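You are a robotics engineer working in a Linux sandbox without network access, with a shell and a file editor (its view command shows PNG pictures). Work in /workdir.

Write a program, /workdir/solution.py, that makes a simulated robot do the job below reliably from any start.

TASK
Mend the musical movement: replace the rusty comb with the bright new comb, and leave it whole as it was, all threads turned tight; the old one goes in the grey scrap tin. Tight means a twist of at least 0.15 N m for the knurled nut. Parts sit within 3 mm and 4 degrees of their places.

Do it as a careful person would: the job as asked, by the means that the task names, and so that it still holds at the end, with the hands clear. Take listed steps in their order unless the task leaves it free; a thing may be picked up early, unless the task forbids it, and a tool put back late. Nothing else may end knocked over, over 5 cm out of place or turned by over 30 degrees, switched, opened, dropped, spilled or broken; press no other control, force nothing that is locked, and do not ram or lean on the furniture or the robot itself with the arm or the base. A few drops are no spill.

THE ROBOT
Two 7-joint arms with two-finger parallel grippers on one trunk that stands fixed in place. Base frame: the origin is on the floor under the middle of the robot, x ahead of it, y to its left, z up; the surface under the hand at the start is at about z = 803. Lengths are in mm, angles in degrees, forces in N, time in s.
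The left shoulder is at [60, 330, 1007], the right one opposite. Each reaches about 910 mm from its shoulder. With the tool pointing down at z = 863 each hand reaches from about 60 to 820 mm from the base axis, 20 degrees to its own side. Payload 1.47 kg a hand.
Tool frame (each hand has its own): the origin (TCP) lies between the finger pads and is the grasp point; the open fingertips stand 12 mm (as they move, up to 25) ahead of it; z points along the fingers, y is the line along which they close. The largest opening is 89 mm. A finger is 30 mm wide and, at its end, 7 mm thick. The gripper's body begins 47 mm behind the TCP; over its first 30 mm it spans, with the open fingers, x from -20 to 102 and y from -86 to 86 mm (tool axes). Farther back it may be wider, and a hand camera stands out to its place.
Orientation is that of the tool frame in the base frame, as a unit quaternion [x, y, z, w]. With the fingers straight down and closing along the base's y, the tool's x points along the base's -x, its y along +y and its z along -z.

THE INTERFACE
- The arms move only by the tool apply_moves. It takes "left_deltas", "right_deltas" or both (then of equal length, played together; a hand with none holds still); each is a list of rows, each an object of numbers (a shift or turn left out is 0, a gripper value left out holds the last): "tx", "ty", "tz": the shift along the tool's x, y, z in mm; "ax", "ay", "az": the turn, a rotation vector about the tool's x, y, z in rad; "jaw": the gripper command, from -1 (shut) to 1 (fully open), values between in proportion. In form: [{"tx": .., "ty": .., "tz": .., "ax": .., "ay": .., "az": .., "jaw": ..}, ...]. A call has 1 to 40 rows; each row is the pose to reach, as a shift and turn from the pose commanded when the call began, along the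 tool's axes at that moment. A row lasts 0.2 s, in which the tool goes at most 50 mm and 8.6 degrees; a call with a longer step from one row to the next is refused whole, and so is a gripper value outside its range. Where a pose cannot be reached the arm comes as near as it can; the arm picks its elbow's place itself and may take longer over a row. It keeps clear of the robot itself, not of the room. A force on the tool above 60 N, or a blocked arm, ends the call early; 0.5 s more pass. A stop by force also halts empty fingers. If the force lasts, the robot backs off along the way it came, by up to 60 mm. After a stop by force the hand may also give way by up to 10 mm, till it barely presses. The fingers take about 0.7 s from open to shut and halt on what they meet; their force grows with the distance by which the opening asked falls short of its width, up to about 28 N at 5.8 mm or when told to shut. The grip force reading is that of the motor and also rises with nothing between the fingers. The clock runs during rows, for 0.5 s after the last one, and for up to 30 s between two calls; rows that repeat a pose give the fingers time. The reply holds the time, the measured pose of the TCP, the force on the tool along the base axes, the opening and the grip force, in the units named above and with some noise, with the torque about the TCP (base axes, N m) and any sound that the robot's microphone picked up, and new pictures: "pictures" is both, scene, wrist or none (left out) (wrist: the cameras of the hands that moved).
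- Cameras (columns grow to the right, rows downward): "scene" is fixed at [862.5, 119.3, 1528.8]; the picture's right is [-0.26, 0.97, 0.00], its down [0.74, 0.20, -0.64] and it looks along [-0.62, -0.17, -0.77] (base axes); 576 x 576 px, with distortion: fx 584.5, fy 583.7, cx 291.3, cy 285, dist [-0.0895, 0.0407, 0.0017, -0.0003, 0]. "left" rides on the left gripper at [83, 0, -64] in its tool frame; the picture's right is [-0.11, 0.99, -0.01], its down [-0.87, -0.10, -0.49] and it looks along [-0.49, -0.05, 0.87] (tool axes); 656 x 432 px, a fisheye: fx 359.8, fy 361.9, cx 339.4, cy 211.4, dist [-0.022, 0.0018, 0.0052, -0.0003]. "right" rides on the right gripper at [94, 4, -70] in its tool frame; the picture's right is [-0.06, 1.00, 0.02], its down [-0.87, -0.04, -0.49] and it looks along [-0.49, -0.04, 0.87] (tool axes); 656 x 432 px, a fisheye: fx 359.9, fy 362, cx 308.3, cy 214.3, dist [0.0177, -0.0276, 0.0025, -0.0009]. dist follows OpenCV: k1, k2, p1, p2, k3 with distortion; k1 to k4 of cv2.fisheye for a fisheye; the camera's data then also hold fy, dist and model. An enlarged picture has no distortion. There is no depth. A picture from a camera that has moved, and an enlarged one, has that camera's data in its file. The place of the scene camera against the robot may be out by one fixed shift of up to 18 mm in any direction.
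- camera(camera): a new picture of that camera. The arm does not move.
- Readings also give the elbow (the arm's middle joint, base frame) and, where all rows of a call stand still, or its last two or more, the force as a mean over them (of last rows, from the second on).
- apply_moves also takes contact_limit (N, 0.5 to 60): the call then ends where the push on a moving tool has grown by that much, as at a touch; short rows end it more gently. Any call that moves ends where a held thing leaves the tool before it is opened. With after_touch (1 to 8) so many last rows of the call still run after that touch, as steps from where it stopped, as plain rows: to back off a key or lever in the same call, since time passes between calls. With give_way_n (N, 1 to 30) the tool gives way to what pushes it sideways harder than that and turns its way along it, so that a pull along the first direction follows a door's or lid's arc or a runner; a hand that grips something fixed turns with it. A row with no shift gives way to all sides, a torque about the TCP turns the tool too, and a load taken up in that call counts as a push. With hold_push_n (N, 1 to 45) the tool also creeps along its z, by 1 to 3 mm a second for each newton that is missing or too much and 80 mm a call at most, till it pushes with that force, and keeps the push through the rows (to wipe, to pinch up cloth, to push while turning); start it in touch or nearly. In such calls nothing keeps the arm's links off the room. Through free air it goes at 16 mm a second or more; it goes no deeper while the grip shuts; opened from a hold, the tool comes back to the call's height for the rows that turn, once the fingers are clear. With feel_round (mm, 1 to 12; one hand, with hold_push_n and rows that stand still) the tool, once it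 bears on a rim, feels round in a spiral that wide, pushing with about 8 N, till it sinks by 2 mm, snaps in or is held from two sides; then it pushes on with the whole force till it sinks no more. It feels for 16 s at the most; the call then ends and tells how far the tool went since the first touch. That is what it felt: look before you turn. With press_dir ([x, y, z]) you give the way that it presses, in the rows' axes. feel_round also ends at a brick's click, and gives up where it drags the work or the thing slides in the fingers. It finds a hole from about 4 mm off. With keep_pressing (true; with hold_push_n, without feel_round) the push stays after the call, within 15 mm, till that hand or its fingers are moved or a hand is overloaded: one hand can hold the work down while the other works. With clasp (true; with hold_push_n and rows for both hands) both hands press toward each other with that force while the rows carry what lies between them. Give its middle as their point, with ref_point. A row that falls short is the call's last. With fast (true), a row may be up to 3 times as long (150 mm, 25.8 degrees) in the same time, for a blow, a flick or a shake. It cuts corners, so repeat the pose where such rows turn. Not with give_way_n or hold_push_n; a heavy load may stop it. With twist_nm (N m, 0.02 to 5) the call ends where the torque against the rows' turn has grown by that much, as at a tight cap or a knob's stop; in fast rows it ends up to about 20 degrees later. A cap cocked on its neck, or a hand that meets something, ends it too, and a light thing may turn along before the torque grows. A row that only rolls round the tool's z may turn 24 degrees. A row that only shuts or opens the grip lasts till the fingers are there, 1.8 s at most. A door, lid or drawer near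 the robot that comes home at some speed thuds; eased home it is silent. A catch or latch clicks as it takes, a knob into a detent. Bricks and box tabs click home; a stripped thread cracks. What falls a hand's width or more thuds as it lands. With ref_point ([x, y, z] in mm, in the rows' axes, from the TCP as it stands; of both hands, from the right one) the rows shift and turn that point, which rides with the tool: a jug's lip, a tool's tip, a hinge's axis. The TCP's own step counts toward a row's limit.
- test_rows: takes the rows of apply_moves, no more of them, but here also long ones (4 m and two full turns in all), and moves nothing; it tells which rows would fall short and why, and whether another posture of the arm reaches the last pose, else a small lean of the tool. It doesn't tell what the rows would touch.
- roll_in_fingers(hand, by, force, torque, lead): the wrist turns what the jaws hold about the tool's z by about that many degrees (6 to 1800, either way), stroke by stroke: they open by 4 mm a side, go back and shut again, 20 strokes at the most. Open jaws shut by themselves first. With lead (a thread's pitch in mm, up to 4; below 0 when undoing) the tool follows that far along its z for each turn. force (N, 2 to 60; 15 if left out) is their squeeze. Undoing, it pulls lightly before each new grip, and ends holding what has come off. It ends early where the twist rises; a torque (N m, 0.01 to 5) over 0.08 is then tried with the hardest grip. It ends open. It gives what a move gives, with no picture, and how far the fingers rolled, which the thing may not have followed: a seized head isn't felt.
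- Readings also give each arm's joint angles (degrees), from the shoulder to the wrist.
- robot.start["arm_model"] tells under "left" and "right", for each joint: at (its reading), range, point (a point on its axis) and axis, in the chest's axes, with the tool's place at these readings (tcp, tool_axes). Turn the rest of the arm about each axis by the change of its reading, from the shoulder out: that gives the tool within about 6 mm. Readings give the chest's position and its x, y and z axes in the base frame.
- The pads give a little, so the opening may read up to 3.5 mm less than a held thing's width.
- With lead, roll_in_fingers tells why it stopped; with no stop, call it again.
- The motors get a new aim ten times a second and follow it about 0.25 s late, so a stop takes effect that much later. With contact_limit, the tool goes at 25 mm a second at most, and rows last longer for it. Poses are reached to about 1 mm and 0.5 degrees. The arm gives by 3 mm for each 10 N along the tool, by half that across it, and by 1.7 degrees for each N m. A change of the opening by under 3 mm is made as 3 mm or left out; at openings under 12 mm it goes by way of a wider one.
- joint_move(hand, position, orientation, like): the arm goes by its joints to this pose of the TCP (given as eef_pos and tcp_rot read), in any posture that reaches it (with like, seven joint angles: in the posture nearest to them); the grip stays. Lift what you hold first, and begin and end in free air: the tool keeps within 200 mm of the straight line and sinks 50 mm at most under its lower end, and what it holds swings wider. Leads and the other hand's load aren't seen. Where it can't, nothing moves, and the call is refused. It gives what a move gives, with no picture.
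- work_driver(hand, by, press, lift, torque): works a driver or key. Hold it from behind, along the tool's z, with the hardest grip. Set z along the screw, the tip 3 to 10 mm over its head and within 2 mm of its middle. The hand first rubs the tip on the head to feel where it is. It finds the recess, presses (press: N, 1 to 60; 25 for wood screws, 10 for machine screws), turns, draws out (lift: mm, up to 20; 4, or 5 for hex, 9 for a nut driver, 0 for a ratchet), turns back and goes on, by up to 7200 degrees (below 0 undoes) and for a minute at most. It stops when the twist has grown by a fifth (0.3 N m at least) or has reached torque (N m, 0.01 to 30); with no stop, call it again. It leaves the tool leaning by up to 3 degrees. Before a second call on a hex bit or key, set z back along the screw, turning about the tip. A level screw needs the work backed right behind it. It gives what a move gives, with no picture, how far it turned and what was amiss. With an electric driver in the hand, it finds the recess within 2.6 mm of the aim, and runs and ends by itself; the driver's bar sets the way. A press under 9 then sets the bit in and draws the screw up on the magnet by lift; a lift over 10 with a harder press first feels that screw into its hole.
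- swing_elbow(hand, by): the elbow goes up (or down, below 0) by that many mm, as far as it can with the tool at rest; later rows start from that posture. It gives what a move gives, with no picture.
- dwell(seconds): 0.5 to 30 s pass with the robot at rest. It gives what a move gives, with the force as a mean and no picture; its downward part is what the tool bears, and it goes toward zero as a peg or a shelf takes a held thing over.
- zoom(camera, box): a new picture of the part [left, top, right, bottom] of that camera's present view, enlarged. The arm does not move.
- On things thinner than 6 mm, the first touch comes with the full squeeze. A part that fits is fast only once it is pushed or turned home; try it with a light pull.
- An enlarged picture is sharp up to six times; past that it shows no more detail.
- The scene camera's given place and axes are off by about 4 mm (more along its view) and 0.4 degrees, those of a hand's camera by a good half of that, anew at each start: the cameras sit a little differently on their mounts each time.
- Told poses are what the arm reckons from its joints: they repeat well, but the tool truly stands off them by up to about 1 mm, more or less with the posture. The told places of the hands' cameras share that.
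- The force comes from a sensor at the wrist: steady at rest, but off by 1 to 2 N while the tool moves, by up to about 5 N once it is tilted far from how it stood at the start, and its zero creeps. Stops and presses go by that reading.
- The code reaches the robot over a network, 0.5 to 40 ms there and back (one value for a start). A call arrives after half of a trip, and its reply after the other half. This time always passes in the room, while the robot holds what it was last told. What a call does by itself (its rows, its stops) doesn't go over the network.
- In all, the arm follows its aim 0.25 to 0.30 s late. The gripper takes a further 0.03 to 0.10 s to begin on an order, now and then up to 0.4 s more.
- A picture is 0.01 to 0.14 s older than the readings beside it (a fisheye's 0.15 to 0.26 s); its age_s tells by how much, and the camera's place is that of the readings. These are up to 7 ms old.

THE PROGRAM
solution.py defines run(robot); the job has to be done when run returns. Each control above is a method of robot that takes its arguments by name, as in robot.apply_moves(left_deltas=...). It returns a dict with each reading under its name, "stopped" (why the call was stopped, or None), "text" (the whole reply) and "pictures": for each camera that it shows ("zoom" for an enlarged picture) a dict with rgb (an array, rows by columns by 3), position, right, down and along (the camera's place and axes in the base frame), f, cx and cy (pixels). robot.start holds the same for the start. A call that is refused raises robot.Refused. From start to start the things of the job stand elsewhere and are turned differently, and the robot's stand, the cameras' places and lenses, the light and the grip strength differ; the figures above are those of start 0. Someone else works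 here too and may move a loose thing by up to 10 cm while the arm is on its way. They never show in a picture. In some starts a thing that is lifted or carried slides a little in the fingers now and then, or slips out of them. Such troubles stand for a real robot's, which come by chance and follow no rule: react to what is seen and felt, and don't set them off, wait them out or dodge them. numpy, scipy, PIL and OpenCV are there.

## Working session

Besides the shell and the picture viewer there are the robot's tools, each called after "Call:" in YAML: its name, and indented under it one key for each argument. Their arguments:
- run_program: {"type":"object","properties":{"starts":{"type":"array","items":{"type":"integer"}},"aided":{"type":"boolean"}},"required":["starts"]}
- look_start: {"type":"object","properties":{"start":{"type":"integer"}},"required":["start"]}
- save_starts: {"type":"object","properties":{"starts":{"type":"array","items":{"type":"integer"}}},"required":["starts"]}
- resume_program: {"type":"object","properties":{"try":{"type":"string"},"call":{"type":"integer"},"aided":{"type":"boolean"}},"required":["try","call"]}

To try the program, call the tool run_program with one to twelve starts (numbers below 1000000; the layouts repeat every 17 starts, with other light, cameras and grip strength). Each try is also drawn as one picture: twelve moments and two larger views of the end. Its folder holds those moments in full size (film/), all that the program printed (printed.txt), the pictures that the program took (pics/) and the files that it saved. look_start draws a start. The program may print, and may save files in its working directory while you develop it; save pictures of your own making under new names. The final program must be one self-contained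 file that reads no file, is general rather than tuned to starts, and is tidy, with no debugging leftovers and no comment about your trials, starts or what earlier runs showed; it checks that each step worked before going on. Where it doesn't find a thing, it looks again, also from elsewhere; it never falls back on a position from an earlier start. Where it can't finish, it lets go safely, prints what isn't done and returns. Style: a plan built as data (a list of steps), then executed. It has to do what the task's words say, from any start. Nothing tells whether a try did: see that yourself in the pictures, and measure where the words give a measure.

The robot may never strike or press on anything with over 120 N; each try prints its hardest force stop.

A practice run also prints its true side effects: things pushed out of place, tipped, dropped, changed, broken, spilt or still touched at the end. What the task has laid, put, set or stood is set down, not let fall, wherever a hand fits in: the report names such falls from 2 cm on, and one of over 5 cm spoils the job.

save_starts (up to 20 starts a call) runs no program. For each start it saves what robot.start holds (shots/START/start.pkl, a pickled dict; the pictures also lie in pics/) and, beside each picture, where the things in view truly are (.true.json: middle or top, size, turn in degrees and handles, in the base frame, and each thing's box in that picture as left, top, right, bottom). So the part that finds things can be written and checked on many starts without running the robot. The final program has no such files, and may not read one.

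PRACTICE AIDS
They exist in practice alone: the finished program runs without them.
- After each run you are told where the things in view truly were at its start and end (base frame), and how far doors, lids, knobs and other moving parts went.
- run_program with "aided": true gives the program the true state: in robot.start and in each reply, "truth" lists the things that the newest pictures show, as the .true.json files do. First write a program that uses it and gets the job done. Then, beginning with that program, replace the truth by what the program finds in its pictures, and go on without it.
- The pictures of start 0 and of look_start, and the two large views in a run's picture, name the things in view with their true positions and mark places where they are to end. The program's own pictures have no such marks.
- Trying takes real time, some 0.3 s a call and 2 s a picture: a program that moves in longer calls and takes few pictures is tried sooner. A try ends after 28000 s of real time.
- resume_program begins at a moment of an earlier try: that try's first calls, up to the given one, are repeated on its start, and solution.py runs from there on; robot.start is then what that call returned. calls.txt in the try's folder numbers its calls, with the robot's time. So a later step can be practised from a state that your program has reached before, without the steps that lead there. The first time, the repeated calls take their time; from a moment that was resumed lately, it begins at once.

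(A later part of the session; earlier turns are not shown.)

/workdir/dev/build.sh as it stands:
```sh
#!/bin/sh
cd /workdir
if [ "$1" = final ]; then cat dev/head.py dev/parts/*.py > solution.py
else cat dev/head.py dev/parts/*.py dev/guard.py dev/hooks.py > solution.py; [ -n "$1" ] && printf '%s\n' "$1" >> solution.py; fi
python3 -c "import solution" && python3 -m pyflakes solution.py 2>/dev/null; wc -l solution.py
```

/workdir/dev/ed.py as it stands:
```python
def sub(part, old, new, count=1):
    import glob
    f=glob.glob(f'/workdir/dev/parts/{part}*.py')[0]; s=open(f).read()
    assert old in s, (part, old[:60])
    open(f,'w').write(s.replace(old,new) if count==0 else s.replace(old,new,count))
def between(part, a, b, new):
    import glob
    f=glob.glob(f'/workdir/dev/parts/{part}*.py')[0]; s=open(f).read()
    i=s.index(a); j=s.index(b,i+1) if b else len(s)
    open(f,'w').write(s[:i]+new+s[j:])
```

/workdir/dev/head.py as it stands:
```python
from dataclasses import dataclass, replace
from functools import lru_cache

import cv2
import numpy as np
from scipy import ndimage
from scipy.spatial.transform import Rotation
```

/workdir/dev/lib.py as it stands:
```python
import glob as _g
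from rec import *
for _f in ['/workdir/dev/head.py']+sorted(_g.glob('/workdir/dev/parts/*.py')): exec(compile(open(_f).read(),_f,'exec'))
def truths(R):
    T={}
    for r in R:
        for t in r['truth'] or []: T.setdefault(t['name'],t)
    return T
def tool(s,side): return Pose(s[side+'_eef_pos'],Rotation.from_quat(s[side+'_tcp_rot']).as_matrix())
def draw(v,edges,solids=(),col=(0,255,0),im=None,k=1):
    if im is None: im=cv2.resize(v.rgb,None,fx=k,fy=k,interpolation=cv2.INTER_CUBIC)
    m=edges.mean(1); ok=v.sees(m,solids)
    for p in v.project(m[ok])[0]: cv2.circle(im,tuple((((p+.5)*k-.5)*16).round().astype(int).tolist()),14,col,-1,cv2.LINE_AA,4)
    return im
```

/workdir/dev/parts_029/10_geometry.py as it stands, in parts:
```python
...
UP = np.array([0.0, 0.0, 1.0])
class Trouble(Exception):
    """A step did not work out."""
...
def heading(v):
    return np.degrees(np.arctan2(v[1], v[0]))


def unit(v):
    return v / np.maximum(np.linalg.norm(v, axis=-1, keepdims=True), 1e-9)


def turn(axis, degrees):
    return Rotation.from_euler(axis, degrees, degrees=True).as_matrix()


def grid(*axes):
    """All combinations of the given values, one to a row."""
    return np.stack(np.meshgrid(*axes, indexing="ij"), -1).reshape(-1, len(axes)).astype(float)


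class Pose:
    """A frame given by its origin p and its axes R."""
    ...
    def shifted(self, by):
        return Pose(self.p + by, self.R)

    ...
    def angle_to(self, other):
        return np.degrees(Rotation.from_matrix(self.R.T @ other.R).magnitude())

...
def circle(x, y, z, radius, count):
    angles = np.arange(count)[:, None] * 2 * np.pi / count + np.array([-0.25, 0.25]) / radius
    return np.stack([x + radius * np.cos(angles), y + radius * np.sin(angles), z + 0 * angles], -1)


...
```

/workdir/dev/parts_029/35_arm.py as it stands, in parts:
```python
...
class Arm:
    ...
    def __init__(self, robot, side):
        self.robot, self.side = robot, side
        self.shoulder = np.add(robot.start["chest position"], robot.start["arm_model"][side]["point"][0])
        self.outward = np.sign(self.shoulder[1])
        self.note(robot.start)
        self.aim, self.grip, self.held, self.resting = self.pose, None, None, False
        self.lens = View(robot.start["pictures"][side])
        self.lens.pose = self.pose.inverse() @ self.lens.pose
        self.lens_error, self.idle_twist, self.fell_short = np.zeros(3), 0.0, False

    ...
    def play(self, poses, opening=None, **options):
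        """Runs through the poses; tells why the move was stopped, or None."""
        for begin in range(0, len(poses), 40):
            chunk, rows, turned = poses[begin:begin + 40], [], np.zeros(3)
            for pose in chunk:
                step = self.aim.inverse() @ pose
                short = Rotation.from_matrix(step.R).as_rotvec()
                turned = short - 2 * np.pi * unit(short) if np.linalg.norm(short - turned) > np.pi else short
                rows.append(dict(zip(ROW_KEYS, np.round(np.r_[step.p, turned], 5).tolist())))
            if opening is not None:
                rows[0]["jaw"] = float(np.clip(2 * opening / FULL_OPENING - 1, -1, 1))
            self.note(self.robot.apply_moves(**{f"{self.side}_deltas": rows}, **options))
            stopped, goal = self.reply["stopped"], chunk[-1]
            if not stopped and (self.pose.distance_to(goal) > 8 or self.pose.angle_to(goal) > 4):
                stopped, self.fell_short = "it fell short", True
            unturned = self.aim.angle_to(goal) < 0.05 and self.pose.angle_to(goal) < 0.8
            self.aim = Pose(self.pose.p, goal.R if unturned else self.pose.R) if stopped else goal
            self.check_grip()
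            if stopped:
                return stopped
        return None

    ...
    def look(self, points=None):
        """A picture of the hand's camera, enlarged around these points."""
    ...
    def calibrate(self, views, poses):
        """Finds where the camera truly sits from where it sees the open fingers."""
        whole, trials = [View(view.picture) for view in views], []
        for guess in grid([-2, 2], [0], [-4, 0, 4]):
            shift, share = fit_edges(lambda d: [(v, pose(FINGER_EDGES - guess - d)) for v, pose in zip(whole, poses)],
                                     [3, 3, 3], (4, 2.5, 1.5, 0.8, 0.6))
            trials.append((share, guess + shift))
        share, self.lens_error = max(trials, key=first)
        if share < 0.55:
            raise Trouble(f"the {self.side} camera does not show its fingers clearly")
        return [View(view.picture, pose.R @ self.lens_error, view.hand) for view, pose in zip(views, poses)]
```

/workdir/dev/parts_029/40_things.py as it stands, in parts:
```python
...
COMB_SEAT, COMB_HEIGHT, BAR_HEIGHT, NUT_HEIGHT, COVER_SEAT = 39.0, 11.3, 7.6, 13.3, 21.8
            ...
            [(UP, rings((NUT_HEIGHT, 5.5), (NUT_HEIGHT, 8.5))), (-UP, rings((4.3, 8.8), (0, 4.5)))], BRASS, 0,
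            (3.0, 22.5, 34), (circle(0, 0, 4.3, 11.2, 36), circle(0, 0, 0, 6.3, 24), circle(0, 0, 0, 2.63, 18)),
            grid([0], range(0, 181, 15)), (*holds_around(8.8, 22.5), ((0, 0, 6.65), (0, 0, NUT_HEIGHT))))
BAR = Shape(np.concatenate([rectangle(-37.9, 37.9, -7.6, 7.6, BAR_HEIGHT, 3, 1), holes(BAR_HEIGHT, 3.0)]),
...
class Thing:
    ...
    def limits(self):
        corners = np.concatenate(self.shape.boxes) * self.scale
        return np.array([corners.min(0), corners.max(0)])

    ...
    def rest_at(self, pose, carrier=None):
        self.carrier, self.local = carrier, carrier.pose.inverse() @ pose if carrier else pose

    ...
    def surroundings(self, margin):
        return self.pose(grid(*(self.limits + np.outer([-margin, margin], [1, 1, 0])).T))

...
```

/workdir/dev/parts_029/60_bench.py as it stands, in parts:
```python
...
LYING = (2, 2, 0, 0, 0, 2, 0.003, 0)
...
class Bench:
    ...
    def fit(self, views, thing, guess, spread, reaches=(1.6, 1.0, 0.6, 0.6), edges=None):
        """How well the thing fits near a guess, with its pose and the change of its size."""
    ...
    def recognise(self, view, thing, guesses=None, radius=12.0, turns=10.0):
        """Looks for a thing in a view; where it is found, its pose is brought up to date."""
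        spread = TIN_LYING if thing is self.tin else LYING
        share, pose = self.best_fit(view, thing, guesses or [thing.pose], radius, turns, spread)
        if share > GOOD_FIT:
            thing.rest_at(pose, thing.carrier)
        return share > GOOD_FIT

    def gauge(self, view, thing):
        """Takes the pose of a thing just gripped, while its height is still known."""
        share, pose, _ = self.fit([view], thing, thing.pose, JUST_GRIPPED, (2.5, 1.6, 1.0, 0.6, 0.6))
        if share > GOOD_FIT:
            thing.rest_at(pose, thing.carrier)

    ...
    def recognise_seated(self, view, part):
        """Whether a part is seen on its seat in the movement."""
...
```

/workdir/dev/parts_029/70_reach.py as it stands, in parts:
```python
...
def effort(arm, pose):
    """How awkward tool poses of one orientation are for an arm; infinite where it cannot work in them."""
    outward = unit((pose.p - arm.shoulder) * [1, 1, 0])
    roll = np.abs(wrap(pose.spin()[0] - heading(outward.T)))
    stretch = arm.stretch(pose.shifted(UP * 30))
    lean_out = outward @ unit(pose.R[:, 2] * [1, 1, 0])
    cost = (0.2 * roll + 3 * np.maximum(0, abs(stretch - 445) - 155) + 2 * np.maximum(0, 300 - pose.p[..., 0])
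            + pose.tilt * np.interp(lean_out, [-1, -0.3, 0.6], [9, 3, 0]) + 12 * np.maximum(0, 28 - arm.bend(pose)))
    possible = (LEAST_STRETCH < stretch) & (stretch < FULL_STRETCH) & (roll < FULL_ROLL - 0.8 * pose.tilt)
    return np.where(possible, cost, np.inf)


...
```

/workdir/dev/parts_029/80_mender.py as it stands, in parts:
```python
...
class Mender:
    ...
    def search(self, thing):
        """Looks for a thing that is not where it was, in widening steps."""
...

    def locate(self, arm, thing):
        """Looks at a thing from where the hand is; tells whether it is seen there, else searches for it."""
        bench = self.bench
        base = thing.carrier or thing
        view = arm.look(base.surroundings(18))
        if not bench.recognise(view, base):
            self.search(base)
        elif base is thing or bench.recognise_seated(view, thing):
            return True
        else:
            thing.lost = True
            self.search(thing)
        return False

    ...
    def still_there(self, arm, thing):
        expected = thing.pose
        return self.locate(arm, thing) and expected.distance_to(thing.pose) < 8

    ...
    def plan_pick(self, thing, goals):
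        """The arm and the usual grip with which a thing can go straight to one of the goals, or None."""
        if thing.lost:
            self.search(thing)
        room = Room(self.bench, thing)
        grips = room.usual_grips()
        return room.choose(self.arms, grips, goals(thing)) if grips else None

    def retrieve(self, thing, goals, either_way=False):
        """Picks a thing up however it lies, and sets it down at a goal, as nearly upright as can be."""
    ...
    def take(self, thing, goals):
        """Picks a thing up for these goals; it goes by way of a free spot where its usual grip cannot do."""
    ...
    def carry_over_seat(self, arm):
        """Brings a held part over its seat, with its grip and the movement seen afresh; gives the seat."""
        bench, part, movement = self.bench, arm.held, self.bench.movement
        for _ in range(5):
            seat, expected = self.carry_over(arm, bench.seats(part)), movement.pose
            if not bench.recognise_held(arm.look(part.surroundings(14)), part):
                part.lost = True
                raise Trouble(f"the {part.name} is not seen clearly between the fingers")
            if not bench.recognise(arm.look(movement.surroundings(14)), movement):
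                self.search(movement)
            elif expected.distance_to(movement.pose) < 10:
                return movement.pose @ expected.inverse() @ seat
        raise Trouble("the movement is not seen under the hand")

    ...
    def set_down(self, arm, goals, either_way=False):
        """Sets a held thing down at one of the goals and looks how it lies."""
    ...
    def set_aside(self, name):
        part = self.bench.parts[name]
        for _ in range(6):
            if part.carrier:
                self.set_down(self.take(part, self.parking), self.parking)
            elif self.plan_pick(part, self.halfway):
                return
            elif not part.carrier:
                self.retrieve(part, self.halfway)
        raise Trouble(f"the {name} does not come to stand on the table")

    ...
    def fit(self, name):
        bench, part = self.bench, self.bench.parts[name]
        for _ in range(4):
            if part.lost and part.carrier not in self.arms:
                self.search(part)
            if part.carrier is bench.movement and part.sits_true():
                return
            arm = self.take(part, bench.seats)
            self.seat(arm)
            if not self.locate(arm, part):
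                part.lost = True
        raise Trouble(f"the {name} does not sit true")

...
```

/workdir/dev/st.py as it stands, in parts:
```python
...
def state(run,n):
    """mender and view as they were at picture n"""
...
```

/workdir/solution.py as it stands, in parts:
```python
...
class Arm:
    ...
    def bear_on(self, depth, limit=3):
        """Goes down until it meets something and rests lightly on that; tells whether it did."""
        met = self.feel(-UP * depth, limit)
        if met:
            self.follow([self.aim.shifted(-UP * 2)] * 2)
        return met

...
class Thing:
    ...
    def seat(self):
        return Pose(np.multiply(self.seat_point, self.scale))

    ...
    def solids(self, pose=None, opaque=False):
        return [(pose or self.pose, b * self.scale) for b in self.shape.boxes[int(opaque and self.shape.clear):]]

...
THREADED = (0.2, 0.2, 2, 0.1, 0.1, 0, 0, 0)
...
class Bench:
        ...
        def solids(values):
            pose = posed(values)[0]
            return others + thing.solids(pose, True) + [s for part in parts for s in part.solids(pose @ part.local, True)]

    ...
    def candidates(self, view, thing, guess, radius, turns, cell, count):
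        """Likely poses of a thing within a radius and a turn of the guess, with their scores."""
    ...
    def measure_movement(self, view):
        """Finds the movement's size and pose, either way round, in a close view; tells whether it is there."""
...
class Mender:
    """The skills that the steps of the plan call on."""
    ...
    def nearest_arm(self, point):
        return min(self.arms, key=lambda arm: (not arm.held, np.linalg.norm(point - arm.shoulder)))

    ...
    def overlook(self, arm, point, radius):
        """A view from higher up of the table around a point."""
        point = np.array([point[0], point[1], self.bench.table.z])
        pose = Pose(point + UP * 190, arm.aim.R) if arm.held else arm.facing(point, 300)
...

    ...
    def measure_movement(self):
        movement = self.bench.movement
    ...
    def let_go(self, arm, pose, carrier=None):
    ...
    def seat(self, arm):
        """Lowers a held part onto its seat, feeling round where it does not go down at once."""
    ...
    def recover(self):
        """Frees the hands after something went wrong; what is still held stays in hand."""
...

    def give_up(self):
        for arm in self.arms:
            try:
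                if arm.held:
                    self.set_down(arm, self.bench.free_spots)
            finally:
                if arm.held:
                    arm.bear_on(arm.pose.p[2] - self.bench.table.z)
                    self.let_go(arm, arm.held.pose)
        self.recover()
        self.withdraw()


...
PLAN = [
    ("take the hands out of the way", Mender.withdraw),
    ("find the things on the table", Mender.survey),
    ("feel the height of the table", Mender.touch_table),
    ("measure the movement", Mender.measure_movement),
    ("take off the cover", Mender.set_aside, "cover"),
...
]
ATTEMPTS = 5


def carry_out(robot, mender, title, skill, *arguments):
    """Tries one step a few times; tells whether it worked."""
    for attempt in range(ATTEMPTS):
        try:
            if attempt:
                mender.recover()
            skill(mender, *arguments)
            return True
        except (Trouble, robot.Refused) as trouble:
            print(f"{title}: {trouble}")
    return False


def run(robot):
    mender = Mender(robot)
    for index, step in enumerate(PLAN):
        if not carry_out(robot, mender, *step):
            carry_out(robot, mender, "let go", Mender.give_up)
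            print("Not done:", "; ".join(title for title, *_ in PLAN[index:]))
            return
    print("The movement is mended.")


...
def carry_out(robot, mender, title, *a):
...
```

```bash
cd /workdir/dev; awk '/STEP take off the clamp/,/STEP put the second nut/' ../runs/030_start195/log.txt | cut -c1-165; awk '/STEP put the cover/,0' ../runs/030_start195/log.txt | head -14 | cut -c1-165
```

```text
294 STEP take off the clamp bar t 640.4 real 929 cpu 105
297   see movement True 0.86 0.86 (673.2 41.1 807.5 y-157.9 t0.0) hue -1.07  ERR 0.2 0.1 0.5 y0 T0
297   see clamp bar True 0.79 (664.0 63.5 858.7 y-157.9 t0.0) hue -1.31 local (0.0 0.0 -0.0 y0.0 t0.0) ERR -0.1 -0.4 0.7 y0 T0
300   grip clamp bar left 15.6 w 15.5 roll 46 tilt 0 stretch 597 dz 0.1
301   see clamp bar gauge 0.86 (664.0 63.2 858.7 y-158.1 t0.0) hue -1.39 inhand (0.4 0.2 25.9 y-179.8 t0.2) ERR 0.1 0.2 0.7 y-0 T0
302 TROUBLE the clamp bar slipped out of the fingers
313   see clamp bar True r100 best 0.81 up 1.00 movement (664.0 63.5 858.7 y-157.9 t0.0) hue -1.34 local (0.0 0.0 -0.0 y0.0 t0.0) ERR 0.0 -1.1 0.7 y-1 T0
322   see clamp bar True r28 best 0.83 up 1.00 movement (664.0 63.5 858.7 y-157.9 t0.0) hue -1.36 local (0.0 0.0 -0.0 y0.0 t0.0) ERR 0.0 -1.1 0.7 y-1 T0
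322 STEP put the rusty comb in the tin t 700.3 real 995 cpu 116
327   see scrap tin True 0.68 0.83 (505.0 -72.8 807.5 y9.2 t0.0) hue 0.31  ERR -0.8 0.7 0.5 y-180 T0
333   see movement True 0.87 0.87 (673.1 40.9 807.5 y-157.9 t0.0) hue -1.05  ERR 0.0 -0.2 0.5 y0 T0
333   see rusty comb True 0.72 (663.9 63.3 847.2 y-157.9 t0.0) hue -1.22 local (0.0 -0.0 -0.0 y-0.0 t0.0) ERR -0.3 -0.1 0.2 y0 T0
336   grip rusty comb left 21.1 w 21.1 roll 46 tilt 0 stretch 596 dz -0.3
337   see rusty comb gauge 0.87 (664.0 63.0 847.2 y-158.0 t0.0) hue -1.25 inhand (0.3 0.4 29.0 y-179.8 t0.2) ERR -0.3 -0.5 0.2 y0 T0
340   see scrap tin False 0.41 0.43 (505.0 -72.8 807.5 y9.2 t0.0) hue 0.32  ERR -1.0 0.4 0.5 y-180 T0
342   see scrap tin True 0.74 0.74 0.48 0.66 (505.2 -73.3 807.5 y8.9 t0.0) hue 0.36  ERR -0.8 -0.2 0.5 y180 T0
346   lower rusty comb 1.1 (500.3 -67.7 810.5 y-171.1 t0.0) 
349   see rusty comb True 0.38 0.62 0.58 0.63 (492.4 -73.3 810.5 y-171.0 t0.0) hue -1.33  ERR -9.1 0.1 -0.5 y-0 T0
354   see scrap tin True 0.84 0.79 (505.1 -72.2 807.5 y9.2 t0.0) hue 0.28  ERR -0.4 1.2 0.5 y-180 T0
354 STEP fit the new comb t 770.8 real 1074 cpu 118
360   see new comb True 0.91 0.91 (449.3 37.1 807.5 y7.2 t0.0) hue 0.09  ERR -0.1 -0.7 0.5 y0 T0
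363   grip new comb left 21.1 w 21.1 roll 44 tilt 0 stretch 418 dz 0.1
364   see new comb gauge 0.93 (449.5 36.2 807.5 y7.1 t0.0) hue 0.06 inhand (0.1 0.5 29.4 y0.2 t0.3) ERR 0.1 -0.6 0.5 y0 T0
367   see new comb True 0.93 0.93 0.93 0.93 0.58 0.16 (664.6 63.2 888.1 y-157.7 t0.2) hue 0.11 inhand (0.2 0.5 29.9 y0.1 t0.1) ERR 0.5 0.0 0.1 y-1 T0
368   see movement True 0.88 0.88 (671.8 41.2 807.5 y-157.9 t0.0) hue -1.10  ERR 1.1 -0.7 0.5 y0 T0
377   lower new comb -0.7 (662.7 63.6 847.2 y-157.9 t0.0) 
380   see movement True 0.76 0.76 (671.6 41.0 807.5 y-158.0 t0.0) hue -1.04  ERR 1.3 -0.5 0.5 y0 T0
380   see new comb True 0.94 (662.5 63.4 847.2 y-158.0 t0.0) hue 0.12 local (0.0 -0.0 -0.0 y0.0 t0.0) ERR 1.5 -0.5 0.2 y0 T0
380 STEP put the clamp bar back t 812.1 real 1120 cpu 120
380 STEP put the second nut on its stud t 812.1 real 1120 cpu 120
555 STEP put the cover back t 1126.7 real 1549 cpu 131
558   see cover True 0.61 0.67 (889.2 108.6 807.5 y-167.7 t0.0) hue -1.16  ERR 1.3 0.3 0.5 y0 T0
563   grip cover left 18.7 w 18.9 roll 28 tilt 62 stretch 608 dz 0.4
564   see cover gauge 0.65 (889.0 109.2 807.4 y-167.9 t0.5) hue -1.32 inhand (-72.7 -0.5 56.0 y-178.1 t61.8) ERR 1.0 -0.1 0.4 y0 T0
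567   see cover True 0.21 0.19 0.24 0.34 0.38 0.43 0.21 0.40 0.65 0.65 (671.1 38.8 888.1 y-161.4 t0.2) hue -1.51 inhand (-77.7 0.0 54.7 y-169.2 t62.1) ERR 0.0 -0.2 4
568   see movement False 0.00 0.00 (672.5 42.1 807.5 y-157.5 t0.0) hue -0.72  ERR -0.4 0.3 0.5 y-1 T0
570   see movement False 0.00 0.32 0.37 0.34 (672.5 42.1 807.5 y-157.5 t0.0) hue -0.81  ERR -0.4 0.3 0.5 y-1 T0
572   see movement True 0.77 0.54 (672.4 42.1 807.5 y-157.6 t0.0) hue -1.27  ERR -0.6 0.3 0.5 y-1 T0
574   see cover True 0.67 0.56 0.57 0.57 0.57 0.39 0.69 0.69 0.69 (673.3 39.9 892.0 y-157.1 t0.5) hue -1.40 inhand (-77.8 0.5 55.2 y-169.6 t62.2) ERR 0.3 -0.2 3.0 y1
575   see movement False 0.00 0.00 (672.4 42.1 807.5 y-157.6 t0.0) hue -0.73  ERR -0.5 0.4 0.5 y-1 T0
577   see movement False 0.00 0.28 0.35 0.36 0.37 (672.4 42.1 807.5 y-157.6 t0.0) hue -0.79  ERR -0.5 0.4 0.5 y-1 T0
579   see movement True 0.78 0.46 0.57 0.48 0.56 (672.4 41.9 807.5 y-157.7 t0.0) hue -1.23  ERR -0.6 0.2 0.5 y-1 T0
581   see cover True 0.68 0.62 0.59 0.54 0.59 0.35 0.67 0.62 0.67 (673.3 40.0 891.5 y-157.2 t0.4) hue -1.47 inhand (-77.7 0.3 55.6 y-169.7 t62.0) ERR 0.3 -0.1 3.5 y1
582   see movement False 0.00 0.00 (672.4 41.9 807.5 y-157.7 t0.0) hue -0.73  ERR -0.6 0.2 0.5 y-1 T0
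```

```bash
cd /workdir/dev; grep -v "see movement" ../runs/030_start198/log.txt | head -62 | cut -c1-140
```

```text
0 STEP take the hands out of the way t 0.0 real 0 cpu 1
4 STEP find the things on the table t 10.6 real 7 cpu 1
14   lens left [ 0.78  0.33 -2.46]
26 TROUBLE the right camera does not show its fingers clearly
38   lens left [ 0.53  0.19 -2.48]
50   lens right [-2.24  3.28  5.13]
50   discover scrap tin True (373.5 -38.6 803.0 y-15.5 t0.0)
50   discover new comb True (378.1 70.4 803.0 y-128.1 t0.0)
50   discover movement True (571.6 -42.9 794.5 y-165.2 t0.0)
50 STEP feel the height of the table t 78.4 real 191 cpu 26
54 STEP measure the movement t 114.8 real 213 cpu 27
56   measure True ['0.61', '0.85', '0.72', '0.58'] 0.9992759247024511 (571.0 -44.4 794.8 y-167.1 t0.0)
56 STEP take off the cover t 119.2 real 268 cpu 41
59   see cover True 0.62 (570.2 -44.2 816.6 y-167.4 t0.0) hue -1.27 local (0.3 -0.4 0.0 y-0.3 t0.0) ERR -0.8 -0.1 -0.4 y-0 T0
62   grip cover right 18.4 w 18.6 roll -17 tilt 15 stretch 466 dz -0.3
63   see cover gauge 0.57 (571.2 -45.1 816.6 y-167.0 t0.7) hue -1.44 inhand (-22.7 0.5 88.9 y179.8 t14.5) ERR -0.1 -1.1 -0.4 y0 T0
65 DROP cover at local [-76.  68. 140.]
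66 TROUBLE the cover slipped out of the fingers
77   see cover True r100 best 0.66 up 0.80  (637.9 -61.6 823.8 y-146.0 t37.0) hue -1.03  ERR 22.8 5.6 28.8 y0 T36
86   see cover True r28 best 0.69 up 0.81  (638.4 -61.8 822.8 y-145.7 t35.8) hue -1.03  ERR 22.6 4.1 27.8 y0 T36
86   any ('right', 'w 18.6 cost 8 block 0', '(665.2 -101.2 901.0 y-55.7 t0.0)', [37, 95]) cpu 65
92   grip cover right 18.4 w 18.6 roll -76 tilt 0 stretch 588 dz 0.3
97   lower cover 0.5 (744.0 -17.9 794.8 y-83.1 t0.2) 
108   see cover True r100 best 0.68 up 1.00  (745.6 -16.9 794.8 y-82.7 t0.0) hue -1.21  ERR -0.6 -1.5 -0.2 y0 T0
117   see cover True r28 best 0.66 up 1.00  (744.8 -17.7 794.8 y-83.0 t0.0) hue -1.21  ERR -1.0 -0.5 -0.2 y-0 T0
117 STEP undo the first nut t 289.6 real 467 cpu 84
120   see first nut True 0.83 0.83 0.84 0.10 (539.7 -27.1 853.7 y-167.0 t0.0) hue -1.15 local (0.0 0.0 1.1 y0.0 t0.0) ERR 0.1 -0.3 -0.3 y-14
124   grip first nut right 22.4 w 22.5 roll -132 tilt 0 stretch 506 dz 0.2
172   see first nut gauge 0.90 (539.5 -26.9 861.4 y-167.0 t0.1) hue -1.15 inhand (0.4 0.2 28.0 y-28.5 t0.2) ERR 0.5 0.1 0.4 y166 T0
173 STEP set the first nut aside t 394.3 real 635 cpu 85
177   lower first nut 0.4 (516.0 42.0 794.8 y97.0 t0.0) 
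180   see first nut True 0.92 0.92 (516.5 41.6 794.8 y97.0 t0.0) hue -0.89  ERR -0.2 -0.6 -0.2 y166 T0
180 STEP undo the second nut t 408.2 real 656 cpu 87
183   see second nut True 0.86 0.86 0.86 0.10 (591.3 -15.5 853.8 y-167.0 t0.0) hue -1.13 local (0.0 0.0 1.2 y0.0 t0.0) ERR 0.4 0.4 -0.2 y116
186   grip second nut right 22.8 w 22.5 roll -132 tilt 0 stretch 555 dz -0.5
237   see second nut gauge 0.89 (591.5 -15.2 861.6 y-167.0 t0.4) hue -1.16 inhand (-0.5 -0.0 28.0 y-31.1 t0.1) ERR -0.6 0.0 -0.4 y69 T0
238 STEP set the second nut aside t 507.8 real 801 cpu 88
243   lower second nut 0.0 (516.0 -360.0 794.8 y1.0 t0.0) 
246   see second nut True 0.83 0.83 (517.7 -360.6 794.8 y1.0 t0.0) hue -1.21  ERR 0.0 -0.7 -0.2 y70 T0
246 STEP take off the clamp bar t 525.4 real 824 cpu 90
249   see clamp bar True 0.73 (565.8 -21.2 845.1 y-166.8 t0.0) hue -1.05 local (-0.0 0.0 -0.0 y-0.0 t0.0) ERR 0.8 -0.3 0.1 y-1 T0
253   grip clamp bar right 15.2 w 15.2 roll -18 tilt 0 stretch 528 dz -0.8
254   see clamp bar gauge 0.87 (565.5 -21.7 845.1 y-167.7 t0.2) hue -1.02 inhand (-0.8 0.3 25.0 y-179.8 t0.1) ERR 0.3 -0.8 0.1 y0 T0
256 DROP clamp bar at local [-25. -60.  80.]
257 TROUBLE the clamp bar slipped out of the fingers
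271   see clamp bar True r100 best 0.77 up 0.01  (554.3 102.5 801.7 y-41.8 t89.2) hue -1.15  ERR -3.6 1.1 6.7 y-180 T90
280   see clamp bar True r28 best 0.82 up -0.01  (554.3 102.3 801.7 y-41.9 t89.2) hue -1.13  ERR -3.6 1.3 6.7 y-180 T90
280   any ('left', 'w 7.6 cost 26 block 0', '(569.0 94.6 820.4 y-41.9 t0.8)', [424, 298, 314]) cpu 101
285   grip clamp bar left 7.6 w 7.6 roll -17 tilt 1 stretch 490 dz -0.6
287 TROUBLE the left arm was stopped: it fell short
292 TROUBLE the left arm was stopped: it fell short
297 TROUBLE the left arm was stopped: it fell short
302 TROUBLE the left arm was stopped: it fell short
302 STEP let go t 664.4 real 1006 cpu 102
306 TROUBLE the left arm was stopped: it fell short
318 END t 698.7 real 1049 cpu 102
```

```bash
cd /workdir/dev; grep -E "^(286|287|292|30[6-9]|31[0-3]) " ../runs/030_start198/moves.txt | cut -c1-200; awk '/STEP put the second nut on/,/STEP put the first nut/' ../runs/030_start199/log.txt | grep -v "see movement" | sed -e 's/True 0.* (\(.*\)) hue/(\1)/' | cut -c1-150 | awk 'NR<=24 || /lower|TROUBLE|twist/{ if(NR>24 && /lower/) printf "%s ",$5; else print}'
```

```text
286 left t 613.3 real 913 rows 2 {'contact_limit': 7} p [569.0, 94.0, 825.6] F [-0.2, -0.3, -0.9] M [0.05, -0.01, -0.02] open 7.6 J [46.3, 29.4, -24.6, 104.5, 16.6, 49.9, -28.2]  
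287 left t 619.1 real 924 rows 32 {} p [352.5, -255.2, 933.4] F [-0.6, -1.2, -1.1] M [0.07, -0.08, 0.16] open 7.6 J [97.3, 25.7, -29.2, 106.9, -67.1, 32.8, 45.0]  
292 left t 633.6 real 949 rows 30 {} p [350.7, -255.8, 935.3] F [0.0, -0.9, -1.0] M [0.04, -0.02, 0.1] open 7.6 J [68.1, 23.3, 5.9, 105.8, -79.6, 44.1, 49.3]  
306 left t 677.1 real 1031 rows 28 {} p [355.9, -257.2, 931.5] F [-0.4, -0.9, -1.2] M [0.05, -0.08, 0.12] open 7.6 J [68.1, 24.0, 5.2, 105.3, -80.0, 43.4, 49.0]  
307 left t 678.1 real 1033 rows 40 {'contact_limit': 3} p [356.1, -257.0, 931.5] F [-0.5, -0.8, -1.1] M [0.04, -0.08, 0.12] open 7.6 J [68.1, 24.0, 5.2, 105.3, -80.0, 43.4, 49.0]  
308 left t 679.1 real 1034 rows 2 {} p [356.1, -257.0, 931.5] F [-0.4, -0.9, -1.4] M [0.04, -0.09, 0.12] open 7.6 J [68.1, 24.0, 5.2, 105.3, -80.0, 43.4, 49.0]  
309 left t 680.0 real 1035 rows 1 {} p [356.1, -257.1, 931.6] F [-0.4, -0.9, -0.4] M [0.06, -0.08, 0.11] open 16.4 J [68.1, 24.0, 5.2, 105.3, -80.0, 43.4, 48.9]  {'heard': 'thud'}
310 left t 680.8 real 1036 rows 8 {'contact_limit': 8} p [356.1, -257.0, 931.5] F [-0.3, -0.9, -0.5] M [0.06, -0.08, 0.12] open 16.4 J [68.1, 24.0, 5.2, 105.3, -80.0, 43.4, 49.0]  
311 left t 682.2 real 1037 rows 4 {} p [356.0, -256.9, 992.7] F [-0.5, -0.8, -0.6] M [0.03, -0.11, 0.12] open 16.4 J [66.9, 18.8, 7.0, 103.8, -73.2, 45.5, 39.9]  
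271 STEP put the second nut on its stud t 542.3 real 850 cpu 68
274   see second nut (683.2 223.0 791.2 y151.1 t0.0) -1.32  ERR -0.3 0.7 0.2 y-78 T0
278   grip second nut left 22.3 w 22.6 roll 81 tilt 0 stretch 559 dz 0.1
279   see second nut gauge 0.94 (683.1 223.3 791.2 y151.1 t0.4) hue -1.33 inhand (0.2 0.1 28.1 y-80.2 t0.3) ERR -0.6 -0.3 0.2 y-78 T0
281 DROP second nut at local [-67. -38.  77.]
282 TROUBLE the second nut slipped out of the fingers
293   see second nut True r100 best 0.76 up -1.00  (678.4 225.1 806.9 y138.4 t1.5) hue -1.32 
302   see second nut True r28 best 0.73 up 1.00  (677.7 225.7 791.2 y152.2 t0.0) hue -1.45 
305   see second nut (678.0 227.3 791.2 y152.2 t0.0) -1.17 
310   grip second nut left 22.8 w 22.6 roll 102 tilt 0 stretch 554 dz -0.2
311   see second nut gauge 0.57 (677.0 229.1 791.2 y152.2 t0.6) hue -1.30 inhand (1.4 -0.9 27.8 y-59.7 t0.2) ERR 4.1 0.8 0.2 y-27 T180
314   see second nut (673.6 138.2 871.4 y48.7 t0.3) -1.48 inhand (1.4 -0.7 27.8 y-59.7 t0.5) ERR 4.5 1.0 0.4 y-27 T179
324   lower second nut 10.6 (673.0 138.4 849.4 y48.5 t0.0) 
327   see second nut (672.7 138.3 871.3 y48.7 t0.6) -1.48 inhand (1.5 -0.5 27.8 y-59.7 t0.8) ERR 4.5 1.2 0.3 y-27 T179
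332   lower second nut 10.7 (672.3 138.5 849.4 y48.5 t0.0) 
335   see second nut (673.4 139.1 871.0 y48.6 t0.2) -1.54 inhand (1.5 -0.6 27.9 y-59.7 t1.2) ERR 4.3 0.9 0.0 y-27 T179
339   lower second nut 10.8 (674.0 138.3 849.4 y48.5 t0.0) 
342   see second nut (673.0 138.6 870.8 y48.8 t0.4) -1.50 inhand (1.5 -0.6 27.9 y-59.7 t1.6) ERR 3.8 1.3 0.8 y-27 T179
352   lower second nut 10.6 (672.8 137.2 849.4 y48.5 t0.0) 
355   see second nut (672.9 138.5 871.6 y48.6 t0.1) -1.46 inhand (1.5 -0.6 27.7 y-59.7 t1.8) ERR 3.7 1.2 0.6 y-27 T178
360   lower second nut 10.4 (673.4 139.4 849.4 y48.5 t0.0) 
363   see second nut (673.0 138.1 871.7 y48.6 t0.1) -1.50 inhand (1.6 -0.7 28.0 y-59.7 t2.0) ERR 4.0 0.8 0.7 y-27 T179
367   lower second nut 10.6 (671.0 138.7 849.4 y48.5 t0.0) 
370   see second nut (673.5 138.4 871.4 y48.6 t0.2) -1.48 inhand (1.5 -0.7 27.9 y-59.7 t2.1) ERR 4.3 1.2 0.4 y-26 T179
10.4 10.6 9.9 9.9 10.0 416 TROUBLE the second nut does not go down onto its seat
9.6 9.8 9.9 9.5 10.1 9.7 9.6 9.3 9.3 9.1 8.9 523 TROUBLE the second nut does not go down onto its seat
9.1 8.9 8.9 9.1 9.6 9.0 2.5 1.1 -0.2 3.9 786   twist 0.22749999999999998
```

```bash
cd /workdir/dev; grep "see second nut" ../runs/030_start199/log.txt | tail -1 | grep -o "ERR.*"; python3 - <<'E'
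from ed import *
between('80_mender','''            if part.carrier:
                self.set_down(self.take(part, self.parking)''','''        raise Trouble(f"the {name} does not come to stand''','''            self.find_if_lost(part)
            if part.carrier:
                self.set_down(self.take(part, self.parking), self.parking)
            elif self.plan_pick(part, self.halfway):
                return
            else:
                self.retrieve(part, self.halfway)
''')
sub('80_mender','''        if thing.lost:
            self.search(thing)
        room = Room''','''        self.find_if_lost(thing)
        room = Room''')
sub('80_mender','''            if part.lost and part.carrier not in self.arms:
                self.search(part)
''','''            self.find_if_lost(part)
''')
sub('80_mender','''    def locate(''','''    def find_if_lost(self, thing):
        if thing.lost and thing.carrier not in self.arms:
            self.search(thing)

    def locate(''')
sub('80_mender','''        bench, part, movement = self.bench, arm.held, self.bench.movement
        for _ in range(5):
            seat, expected''','''        bench, part, movement, just_found = self.bench, arm.held, self.bench.movement, False
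        for _ in range(5):
            seat, expected''')
sub('80_mender','''            if not bench.recognise(arm.look(movement.surroundings(14)), movement):
                self.search(movement)
''','''            if not (bench.recognise(arm.look(movement.surroundings(14)), movement) or just_found):
                self.search(movement)
                just_found = True
''')
sub('80_mender','''        return self.locate(arm, thing) and expected''','''        return self.locate(arm, thing) and expected''')
sub('80_mender','''        elif base is thing or bench.recognise_seated(view, thing):
            return True
''','''        elif base is thing:
            return not bench.is_overturned(view, thing)
        elif bench.recognise_seated(view, thing):
            return True
''')
sub('60_bench','''    def gauge(''','''    def is_overturned(self, view, thing):
        """Whether a close view shows a thing lying on its top; if so, its pose is brought up to date."""
        if not thing.shape.holds or thing.shape.twins:
            return False
        turned = thing.pose @ Pose(UP * thing.limits[1, 2], turn("y", 180))
        away = unit((thing.pose.p - view.pose.p) * [1, 1, 0])
        upright, *others = (self.fit([view], thing, guess, LYING, edges=thing.all_edges)
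                            for guess in (thing.pose, *(turned.shifted(away * d) for d in (0, 2, 4))))
        share, pose, _ = max(others, key=first)
        if share > upright[0] + 0.03:
            thing.rest_at(pose)
        return share > upright[0] + 0.03

    def gauge(''')
sub('40_things','''            (3.0, 22.5, 34), (circle(0, 0, 4.3, 11.2, 36), circle(0, 0, 0, 6.3, 24), circle(0, 0, 0, 2.63, 18)),
''','''            (3.0, 22.5, 34), (circle(0, 0, 4.3, 11.2, 36), circle(0, 0, 0, 6.3, 24), circle(0, 0, 0, 2.63, 31),
                              circle(0, 0, NUT_HEIGHT, 2.63, 13)),
''')
sub('35_arm','''stopped, self.fell_short = "it fell short", True
''','''stopped, self.fell_short = "it fell short", True
                self.unreached.append(poses[-1])
''')
sub('35_arm','''self.lens_error, self.idle_twist, self.fell_short = np.zeros(3), 0.0, False''','''self.lens_error, self.idle_twist, self.fell_short, self.unreached = np.zeros(3), 0.0, False, []''')
sub('35_arm','grid([-2, 2], [0], [-4, 0, 4])','grid([-2, 2], [-1.5, 1.5], [-4, 0, 4])')
sub('70_reach','''    possible = (LEAST''','''    cost = cost + 10 * np.maximum(0, -arm.outward * heading(outward.T) - 48)      # across the trunk
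    for unreached in arm.unreached:
        cost = cost + 300 * (np.linalg.norm(pose.p - unreached.p, axis=-1) < 80) * (pose.angle_to(unreached) < 40)
    possible = (LEAST''')
E
sh build.sh final; cat > ov.py <<'E'
from st import *
import re
from multiprocessing import Pool
cv2.setNumThreads(1)
def go(j):
    run,n,name=j; m,a,v=state(run,n); b=m.bench; t=b.parts[name]
    if t.carrier or not b.recognise(v,t): return None
    S=[]; f=b.fit
    def g(*a,**k): r=f(*a,**k); S.append(r[0]); return r
    b.fit=g; b.is_overturned(v,t); return (round(max(S[1:])-S[0],2),round(S[0],2),run[-3:],n,name)
if __name__=='__main__':
    J=[]
    for f in sorted(glob.glob('../runs/030*/log.txt')+glob.glob('../runs/026*/log.txt')):
        for l in open(f):
            k=re.match(r'(\d+)   see (.*?(nut|comb)) True 0',l)
            if k and 'local' not in l and 'inhand' not in l: J.append((f.split('/')[2],int(k[1]),k[2]))
    with Pool(2) as P: R=sorted([r for r in P.map(go,J,4) if r],reverse=True)
    print(len(R)); print(*[tuple(map(str,r)) for r in R[:7]],sep='\n'); print(np.percentile([r[0] for r in R],[5,50,95]))
E
time python3 ov.py
```

```text
ERR -0.2 0.2 0.4 y143 T0
1903 solution.py
132
('0.21', '0.56', '199', '305', 'second nut')
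('-0.05', '0.81', '205', '251', 'new comb')
('-0.05', '0.81', '182', '207', 'new comb')
('-0.05', '0.8', '188', '214', 'new comb')
('-0.06', '0.8', '188', '209', 'rusty comb')
('-0.07', '0.84', '201', '209', 'rusty comb')
('-0.07', '0.55', '195', '349', 'rusty comb')
[-0.49 -0.42 -0.08]
real	0m10.861s
user	0m19.924s
sys	0m0.482s
```

```bash
cd /workdir/dev; python3 - <<'E'
from ed import *
sub('60_bench','''        if share > upright[0] + 0.03:
            thing.rest_at(pose)
        return share > upright[0] + 0.03
''','''        overturned = share > upright[0] + 0.04
        if overturned:
            thing.rest_at(pose)
        return overturned
''')
between('80_mender','    def give_up',None,'''    def empty_hands(self):
        for arm in self.arms:
            if arm.held:
                self.set_down(arm, self.bench.free_spots)

    def open_hands(self):
        """Lowers what is still held onto whatever is under it, and lets go."""
        for arm in self.arms:
            if arm.held:
                arm.bear_on(arm.pose.p[2] - self.bench.table.z)
                self.let_go(arm, arm.held.pose)
        self.recover()
''')
sub('90_plan','''ATTEMPTS = 5
''','''GIVING_UP = [
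    ("set down what is held", Mender.empty_hands),
    ("let go", Mender.open_hands),
    ("take the hands away", Mender.withdraw),
]
ATTEMPTS = 7
''')
sub('90_plan','except (Trouble, robot.Refused) as','except (Trouble, robot.Refused, ValueError, cv2.error) as')
sub('90_plan','''            carry_out(robot, mender, "let go", Mender.give_up)
''','''            for last_step in GIVING_UP:
                carry_out(robot, mender, *last_step)
''')
E
sh build.sh final; cp -r parts parts_031; awk 'length>120{print FILENAME": "FNR": "$0}' parts/*.py; python3 - <<'E'
import ast,re,collections
s=open('/workdir/solution.py').read(); t=ast.parse(s); c=collections.Counter(re.findall(r'\w+',s))
n={x.name for x in ast.walk(t) if isinstance(x,(ast.FunctionDef,ast.ClassDef))}|{x.id for x in ast.walk(t) if isinstance(x,ast.Name)}|{x.attr for x in ast.walk(t) if isinstance(x,ast.Attribute) and isinstance(x.ctx,ast.Store)}
print('unused',[k for k in n if c[k]==1 and k not in dir(__builtins__)])
for f in ast.walk(t):
    if isinstance(f,ast.FunctionDef):
        L={x.id for x in ast.walk(f) if isinstance(x,ast.Name) and isinstance(x.ctx,ast.Load)}
        u=({x.id for x in ast.walk(f) if isinstance(x,ast.Name)}|{a.arg for a in f.args.args})-L-{'_','self'}
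        if u: print(f.name,u)
E
grep -n "#" parts/30_camera.py | cut -c1-150
```

```text
1911 solution.py
parts/30_camera.py: 148:         c, s, size = (cv2.GaussianBlur(g.sum(-1), (0, 0), 1.0) for g in (gy * gy - gx * gx, -2 * gx * gy, gx * gx + gy * gy))
parts/40_things.py: 78:             (0.8, 15.2, 27), (rectangle(-37.9, 37.9, -7.6, 7.6, 0, 3, 1), holes(0, 3.0), uprights(37.9, 7.6, BAR_HEIGHT)),
parts/40_things.py: 80:             (*holds_along(0, 4, (0, 15.2, 0)), *holds_along(0, 3.8, (0, 0, BAR_HEIGHT)), ((0, 0, 4), (76, 0, 0))), "xyz")
parts/50_table.py: 78:         cells = np.clip(np.round((points[..., :2] - self.CORNER) / self.CELL), 0, np.subtract(self.CELLS, 1)).astype(int)
parts/60_bench.py: 84:         return [solid for other in self.things if thing not in (other, other.carrier) for solid in other.solids(None, opaque)]
parts/60_bench.py: 105:             return others + thing.solids(pose, True) + [s for part in parts for s in part.solids(pose @ part.local, True)]
parts/60_bench.py: 178:             share, pose, _ = max((self.fit([view], part, seat.shifted(UP * z), THREADED) for z in (0, 2, 4, 6)), key=first)
parts/60_bench.py: 261:         found = [c for view in views for c in self.candidates(view, thing, Pose([*view.pose.p[:2], z]), 230, 180, cell, 2)]
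parts/80_mender.py: 155:             if self.bench.measure_movement(self.overlook(self.nearest_arm(movement.pose.p), movement.pose.p + offset, 125)):
unused ['__matmul__', '__call__']
3:# ----------------------------------------------------------------- pictures
```

```bash
cd /workdir/dev; python3 - <<'E'
from ed import *
sub('30_camera','(0, 0), 1.0) for g in (gy * gy','(0, 0), 1.0)\n                      for g in (gy * gy')
sub('40_things','(0.8, 15.2, 27), (rectangle','(0.8, 15.2, 27),\n            (rectangle')
sub('40_things','(76, 0, 0))), "xyz")','(76, 0, 0))),\n            "xyz")')
sub('50_table','''        cells = np.clip(np.round((points[..., :2] - self.CORNER) / self.CELL), 0, np.subtract(self.CELLS, 1)).astype(int)
''','''        cells = np.round((points[..., :2] - self.CORNER) / self.CELL)
        cells = np.clip(cells, 0, np.subtract(self.CELLS, 1)).astype(int)
''')
sub('60_bench','(other, other.carrier) for solid in other.solids(None, opaque)]','(other, other.carrier)\n                for solid in other.solids(None, opaque)]')
sub('60_bench','''            return others + thing.solids(pose, True) + [s for part in parts for s in part.solids(pose @ part.local, True)]
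''','''            carried = [solid for part in parts for solid in part.solids(pose @ part.local, True)]
            return others + thing.solids(pose, True) + carried
''')
sub('60_bench','''            share, pose, _ = max((self.fit([view], part, seat.shifted(UP * z), THREADED) for z in (0, 2, 4, 6)), key=first)
''','''            fits = (self.fit([view], part, seat.shifted(UP * z), THREADED) for z in (0, 2, 4, 6))
            share, pose, _ = max(fits, key=first)
''')
sub('60_bench','found = [c for view in views for c in self.candidates(view, thing, Pose([','found = [c for view in views\n                 for c in self.candidates(view, thing, Pose([')
sub('80_mender','''            if self.bench.measure_movement(self.overlook(self.nearest_arm(movement.pose.p), movement.pose.p + offset, 125)):
''','''            view = self.overlook(self.nearest_arm(movement.pose.p), movement.pose.p + offset, 125)
            if self.bench.measure_movement(view):
''')
s=open('head.py').read()
if not s.startswith('"""'):
    open('head.py','w').write('''"""Mends the musical movement: the rusty comb goes into the scrap tin and the new one takes its place.

Things are found by fitting models of their edges to the pictures of the hand cameras; heights are found
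by touch. The steps are listed in PLAN, at the end of the file.
"""

'''+s)
E
sh build.sh final; awk 'length>120' ../solution.py | wc -l; grep -n "#" ../solution.py | grep -v -- "-----" | cut -c1-135; cp ../solution.py final_031.py
```

```text
1926 solution.py
0
138:# A solid is a frame with a box in it.
341:WRIST_BEHIND, WRIST_ASIDE = 247.0, 76.0     # from the TCP to the middle of the wrist
343:LEAST_STRETCH, EASY_STRETCH, FULL_STRETCH = 200.0, 630.0, 640.0     # from the shoulder to that middle
345:READY_JOINTS = [30, 20, 0, 90, 0, 70, 0]    # elbow up, all joints far from their limits
347:WIDEST_ZOOM = 216                           # pixels to each side
587:# Each shape has its origin in its underside and its length along x. The parts of the
588:# movement share one scale, which is measured at the start.
593:STEEL, BRASS, RUST = (-0.33, 1.0), (-9.0, -0.3), (-2.0, -0.1)     # ranges of log(blue / red)
598:    edges: np.ndarray       # what it is recognised by while it lies upright
599:    boxes: list             # the room that it takes
600:    faces: list             # its plain faces, each a normal and some points
601:    hue: tuple              # what the uppermost of them looks like
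602:    period: float           # it looks the same when turned by this much
603:    grip: tuple = ()        # height of the fingertips, width between the pads, opening to come with
604:    low_edges: tuple = ()   # further edges, which help once it has tumbled
605:    tumbles: tuple = ()     # pitches and rolls at which it may come to lie
606:    holds: tuple = ()       # other ways to grip it: a middle, and the span from pad to pad
607:    twins: str = ""         # it looks the same after half a turn about each of these axes
608:    clear: bool = False     # whether the first box can be seen through
802:        # The floor may look much like the table, so only a stricter outline counts as quite firm.
855:# How far a guess may be off: x, y, z, three turns, size and width.
1144:    # Goals are lists of an orientation, the points where it may be had, and their costs.
1189:# The ways that up may point in the frame of a tool that leans forward, back or aside.
1200:    tool: Pose              # in the frame of the thing
1201:    width: float            # between the pads
1202:    opening: float          # to come and to go with
1261:    cost = cost + 10 * np.maximum(0, -arm.outward * heading(outward.T) - 48)      # across the trunk
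1371:TIGHT, SURELY_TIGHT = 0.165, 0.21     # N m, with a margin for the noise of the reading
1374:NUT_BIAS = -0.6                       # along the tool's x: a nut finds its stud best from that side
1384:    # Moving about
1414:    # Looking
1523:    # Taking and putting
1680:    # Turning the nuts
1728:        arm.move(arm.aim.shifted(-UP * 3))        # pressed down, the movement does not turn along
1779:    # Whole steps
1829:                arm.bear_on(height + 2, 7)        # it is on the studs and rubs
```

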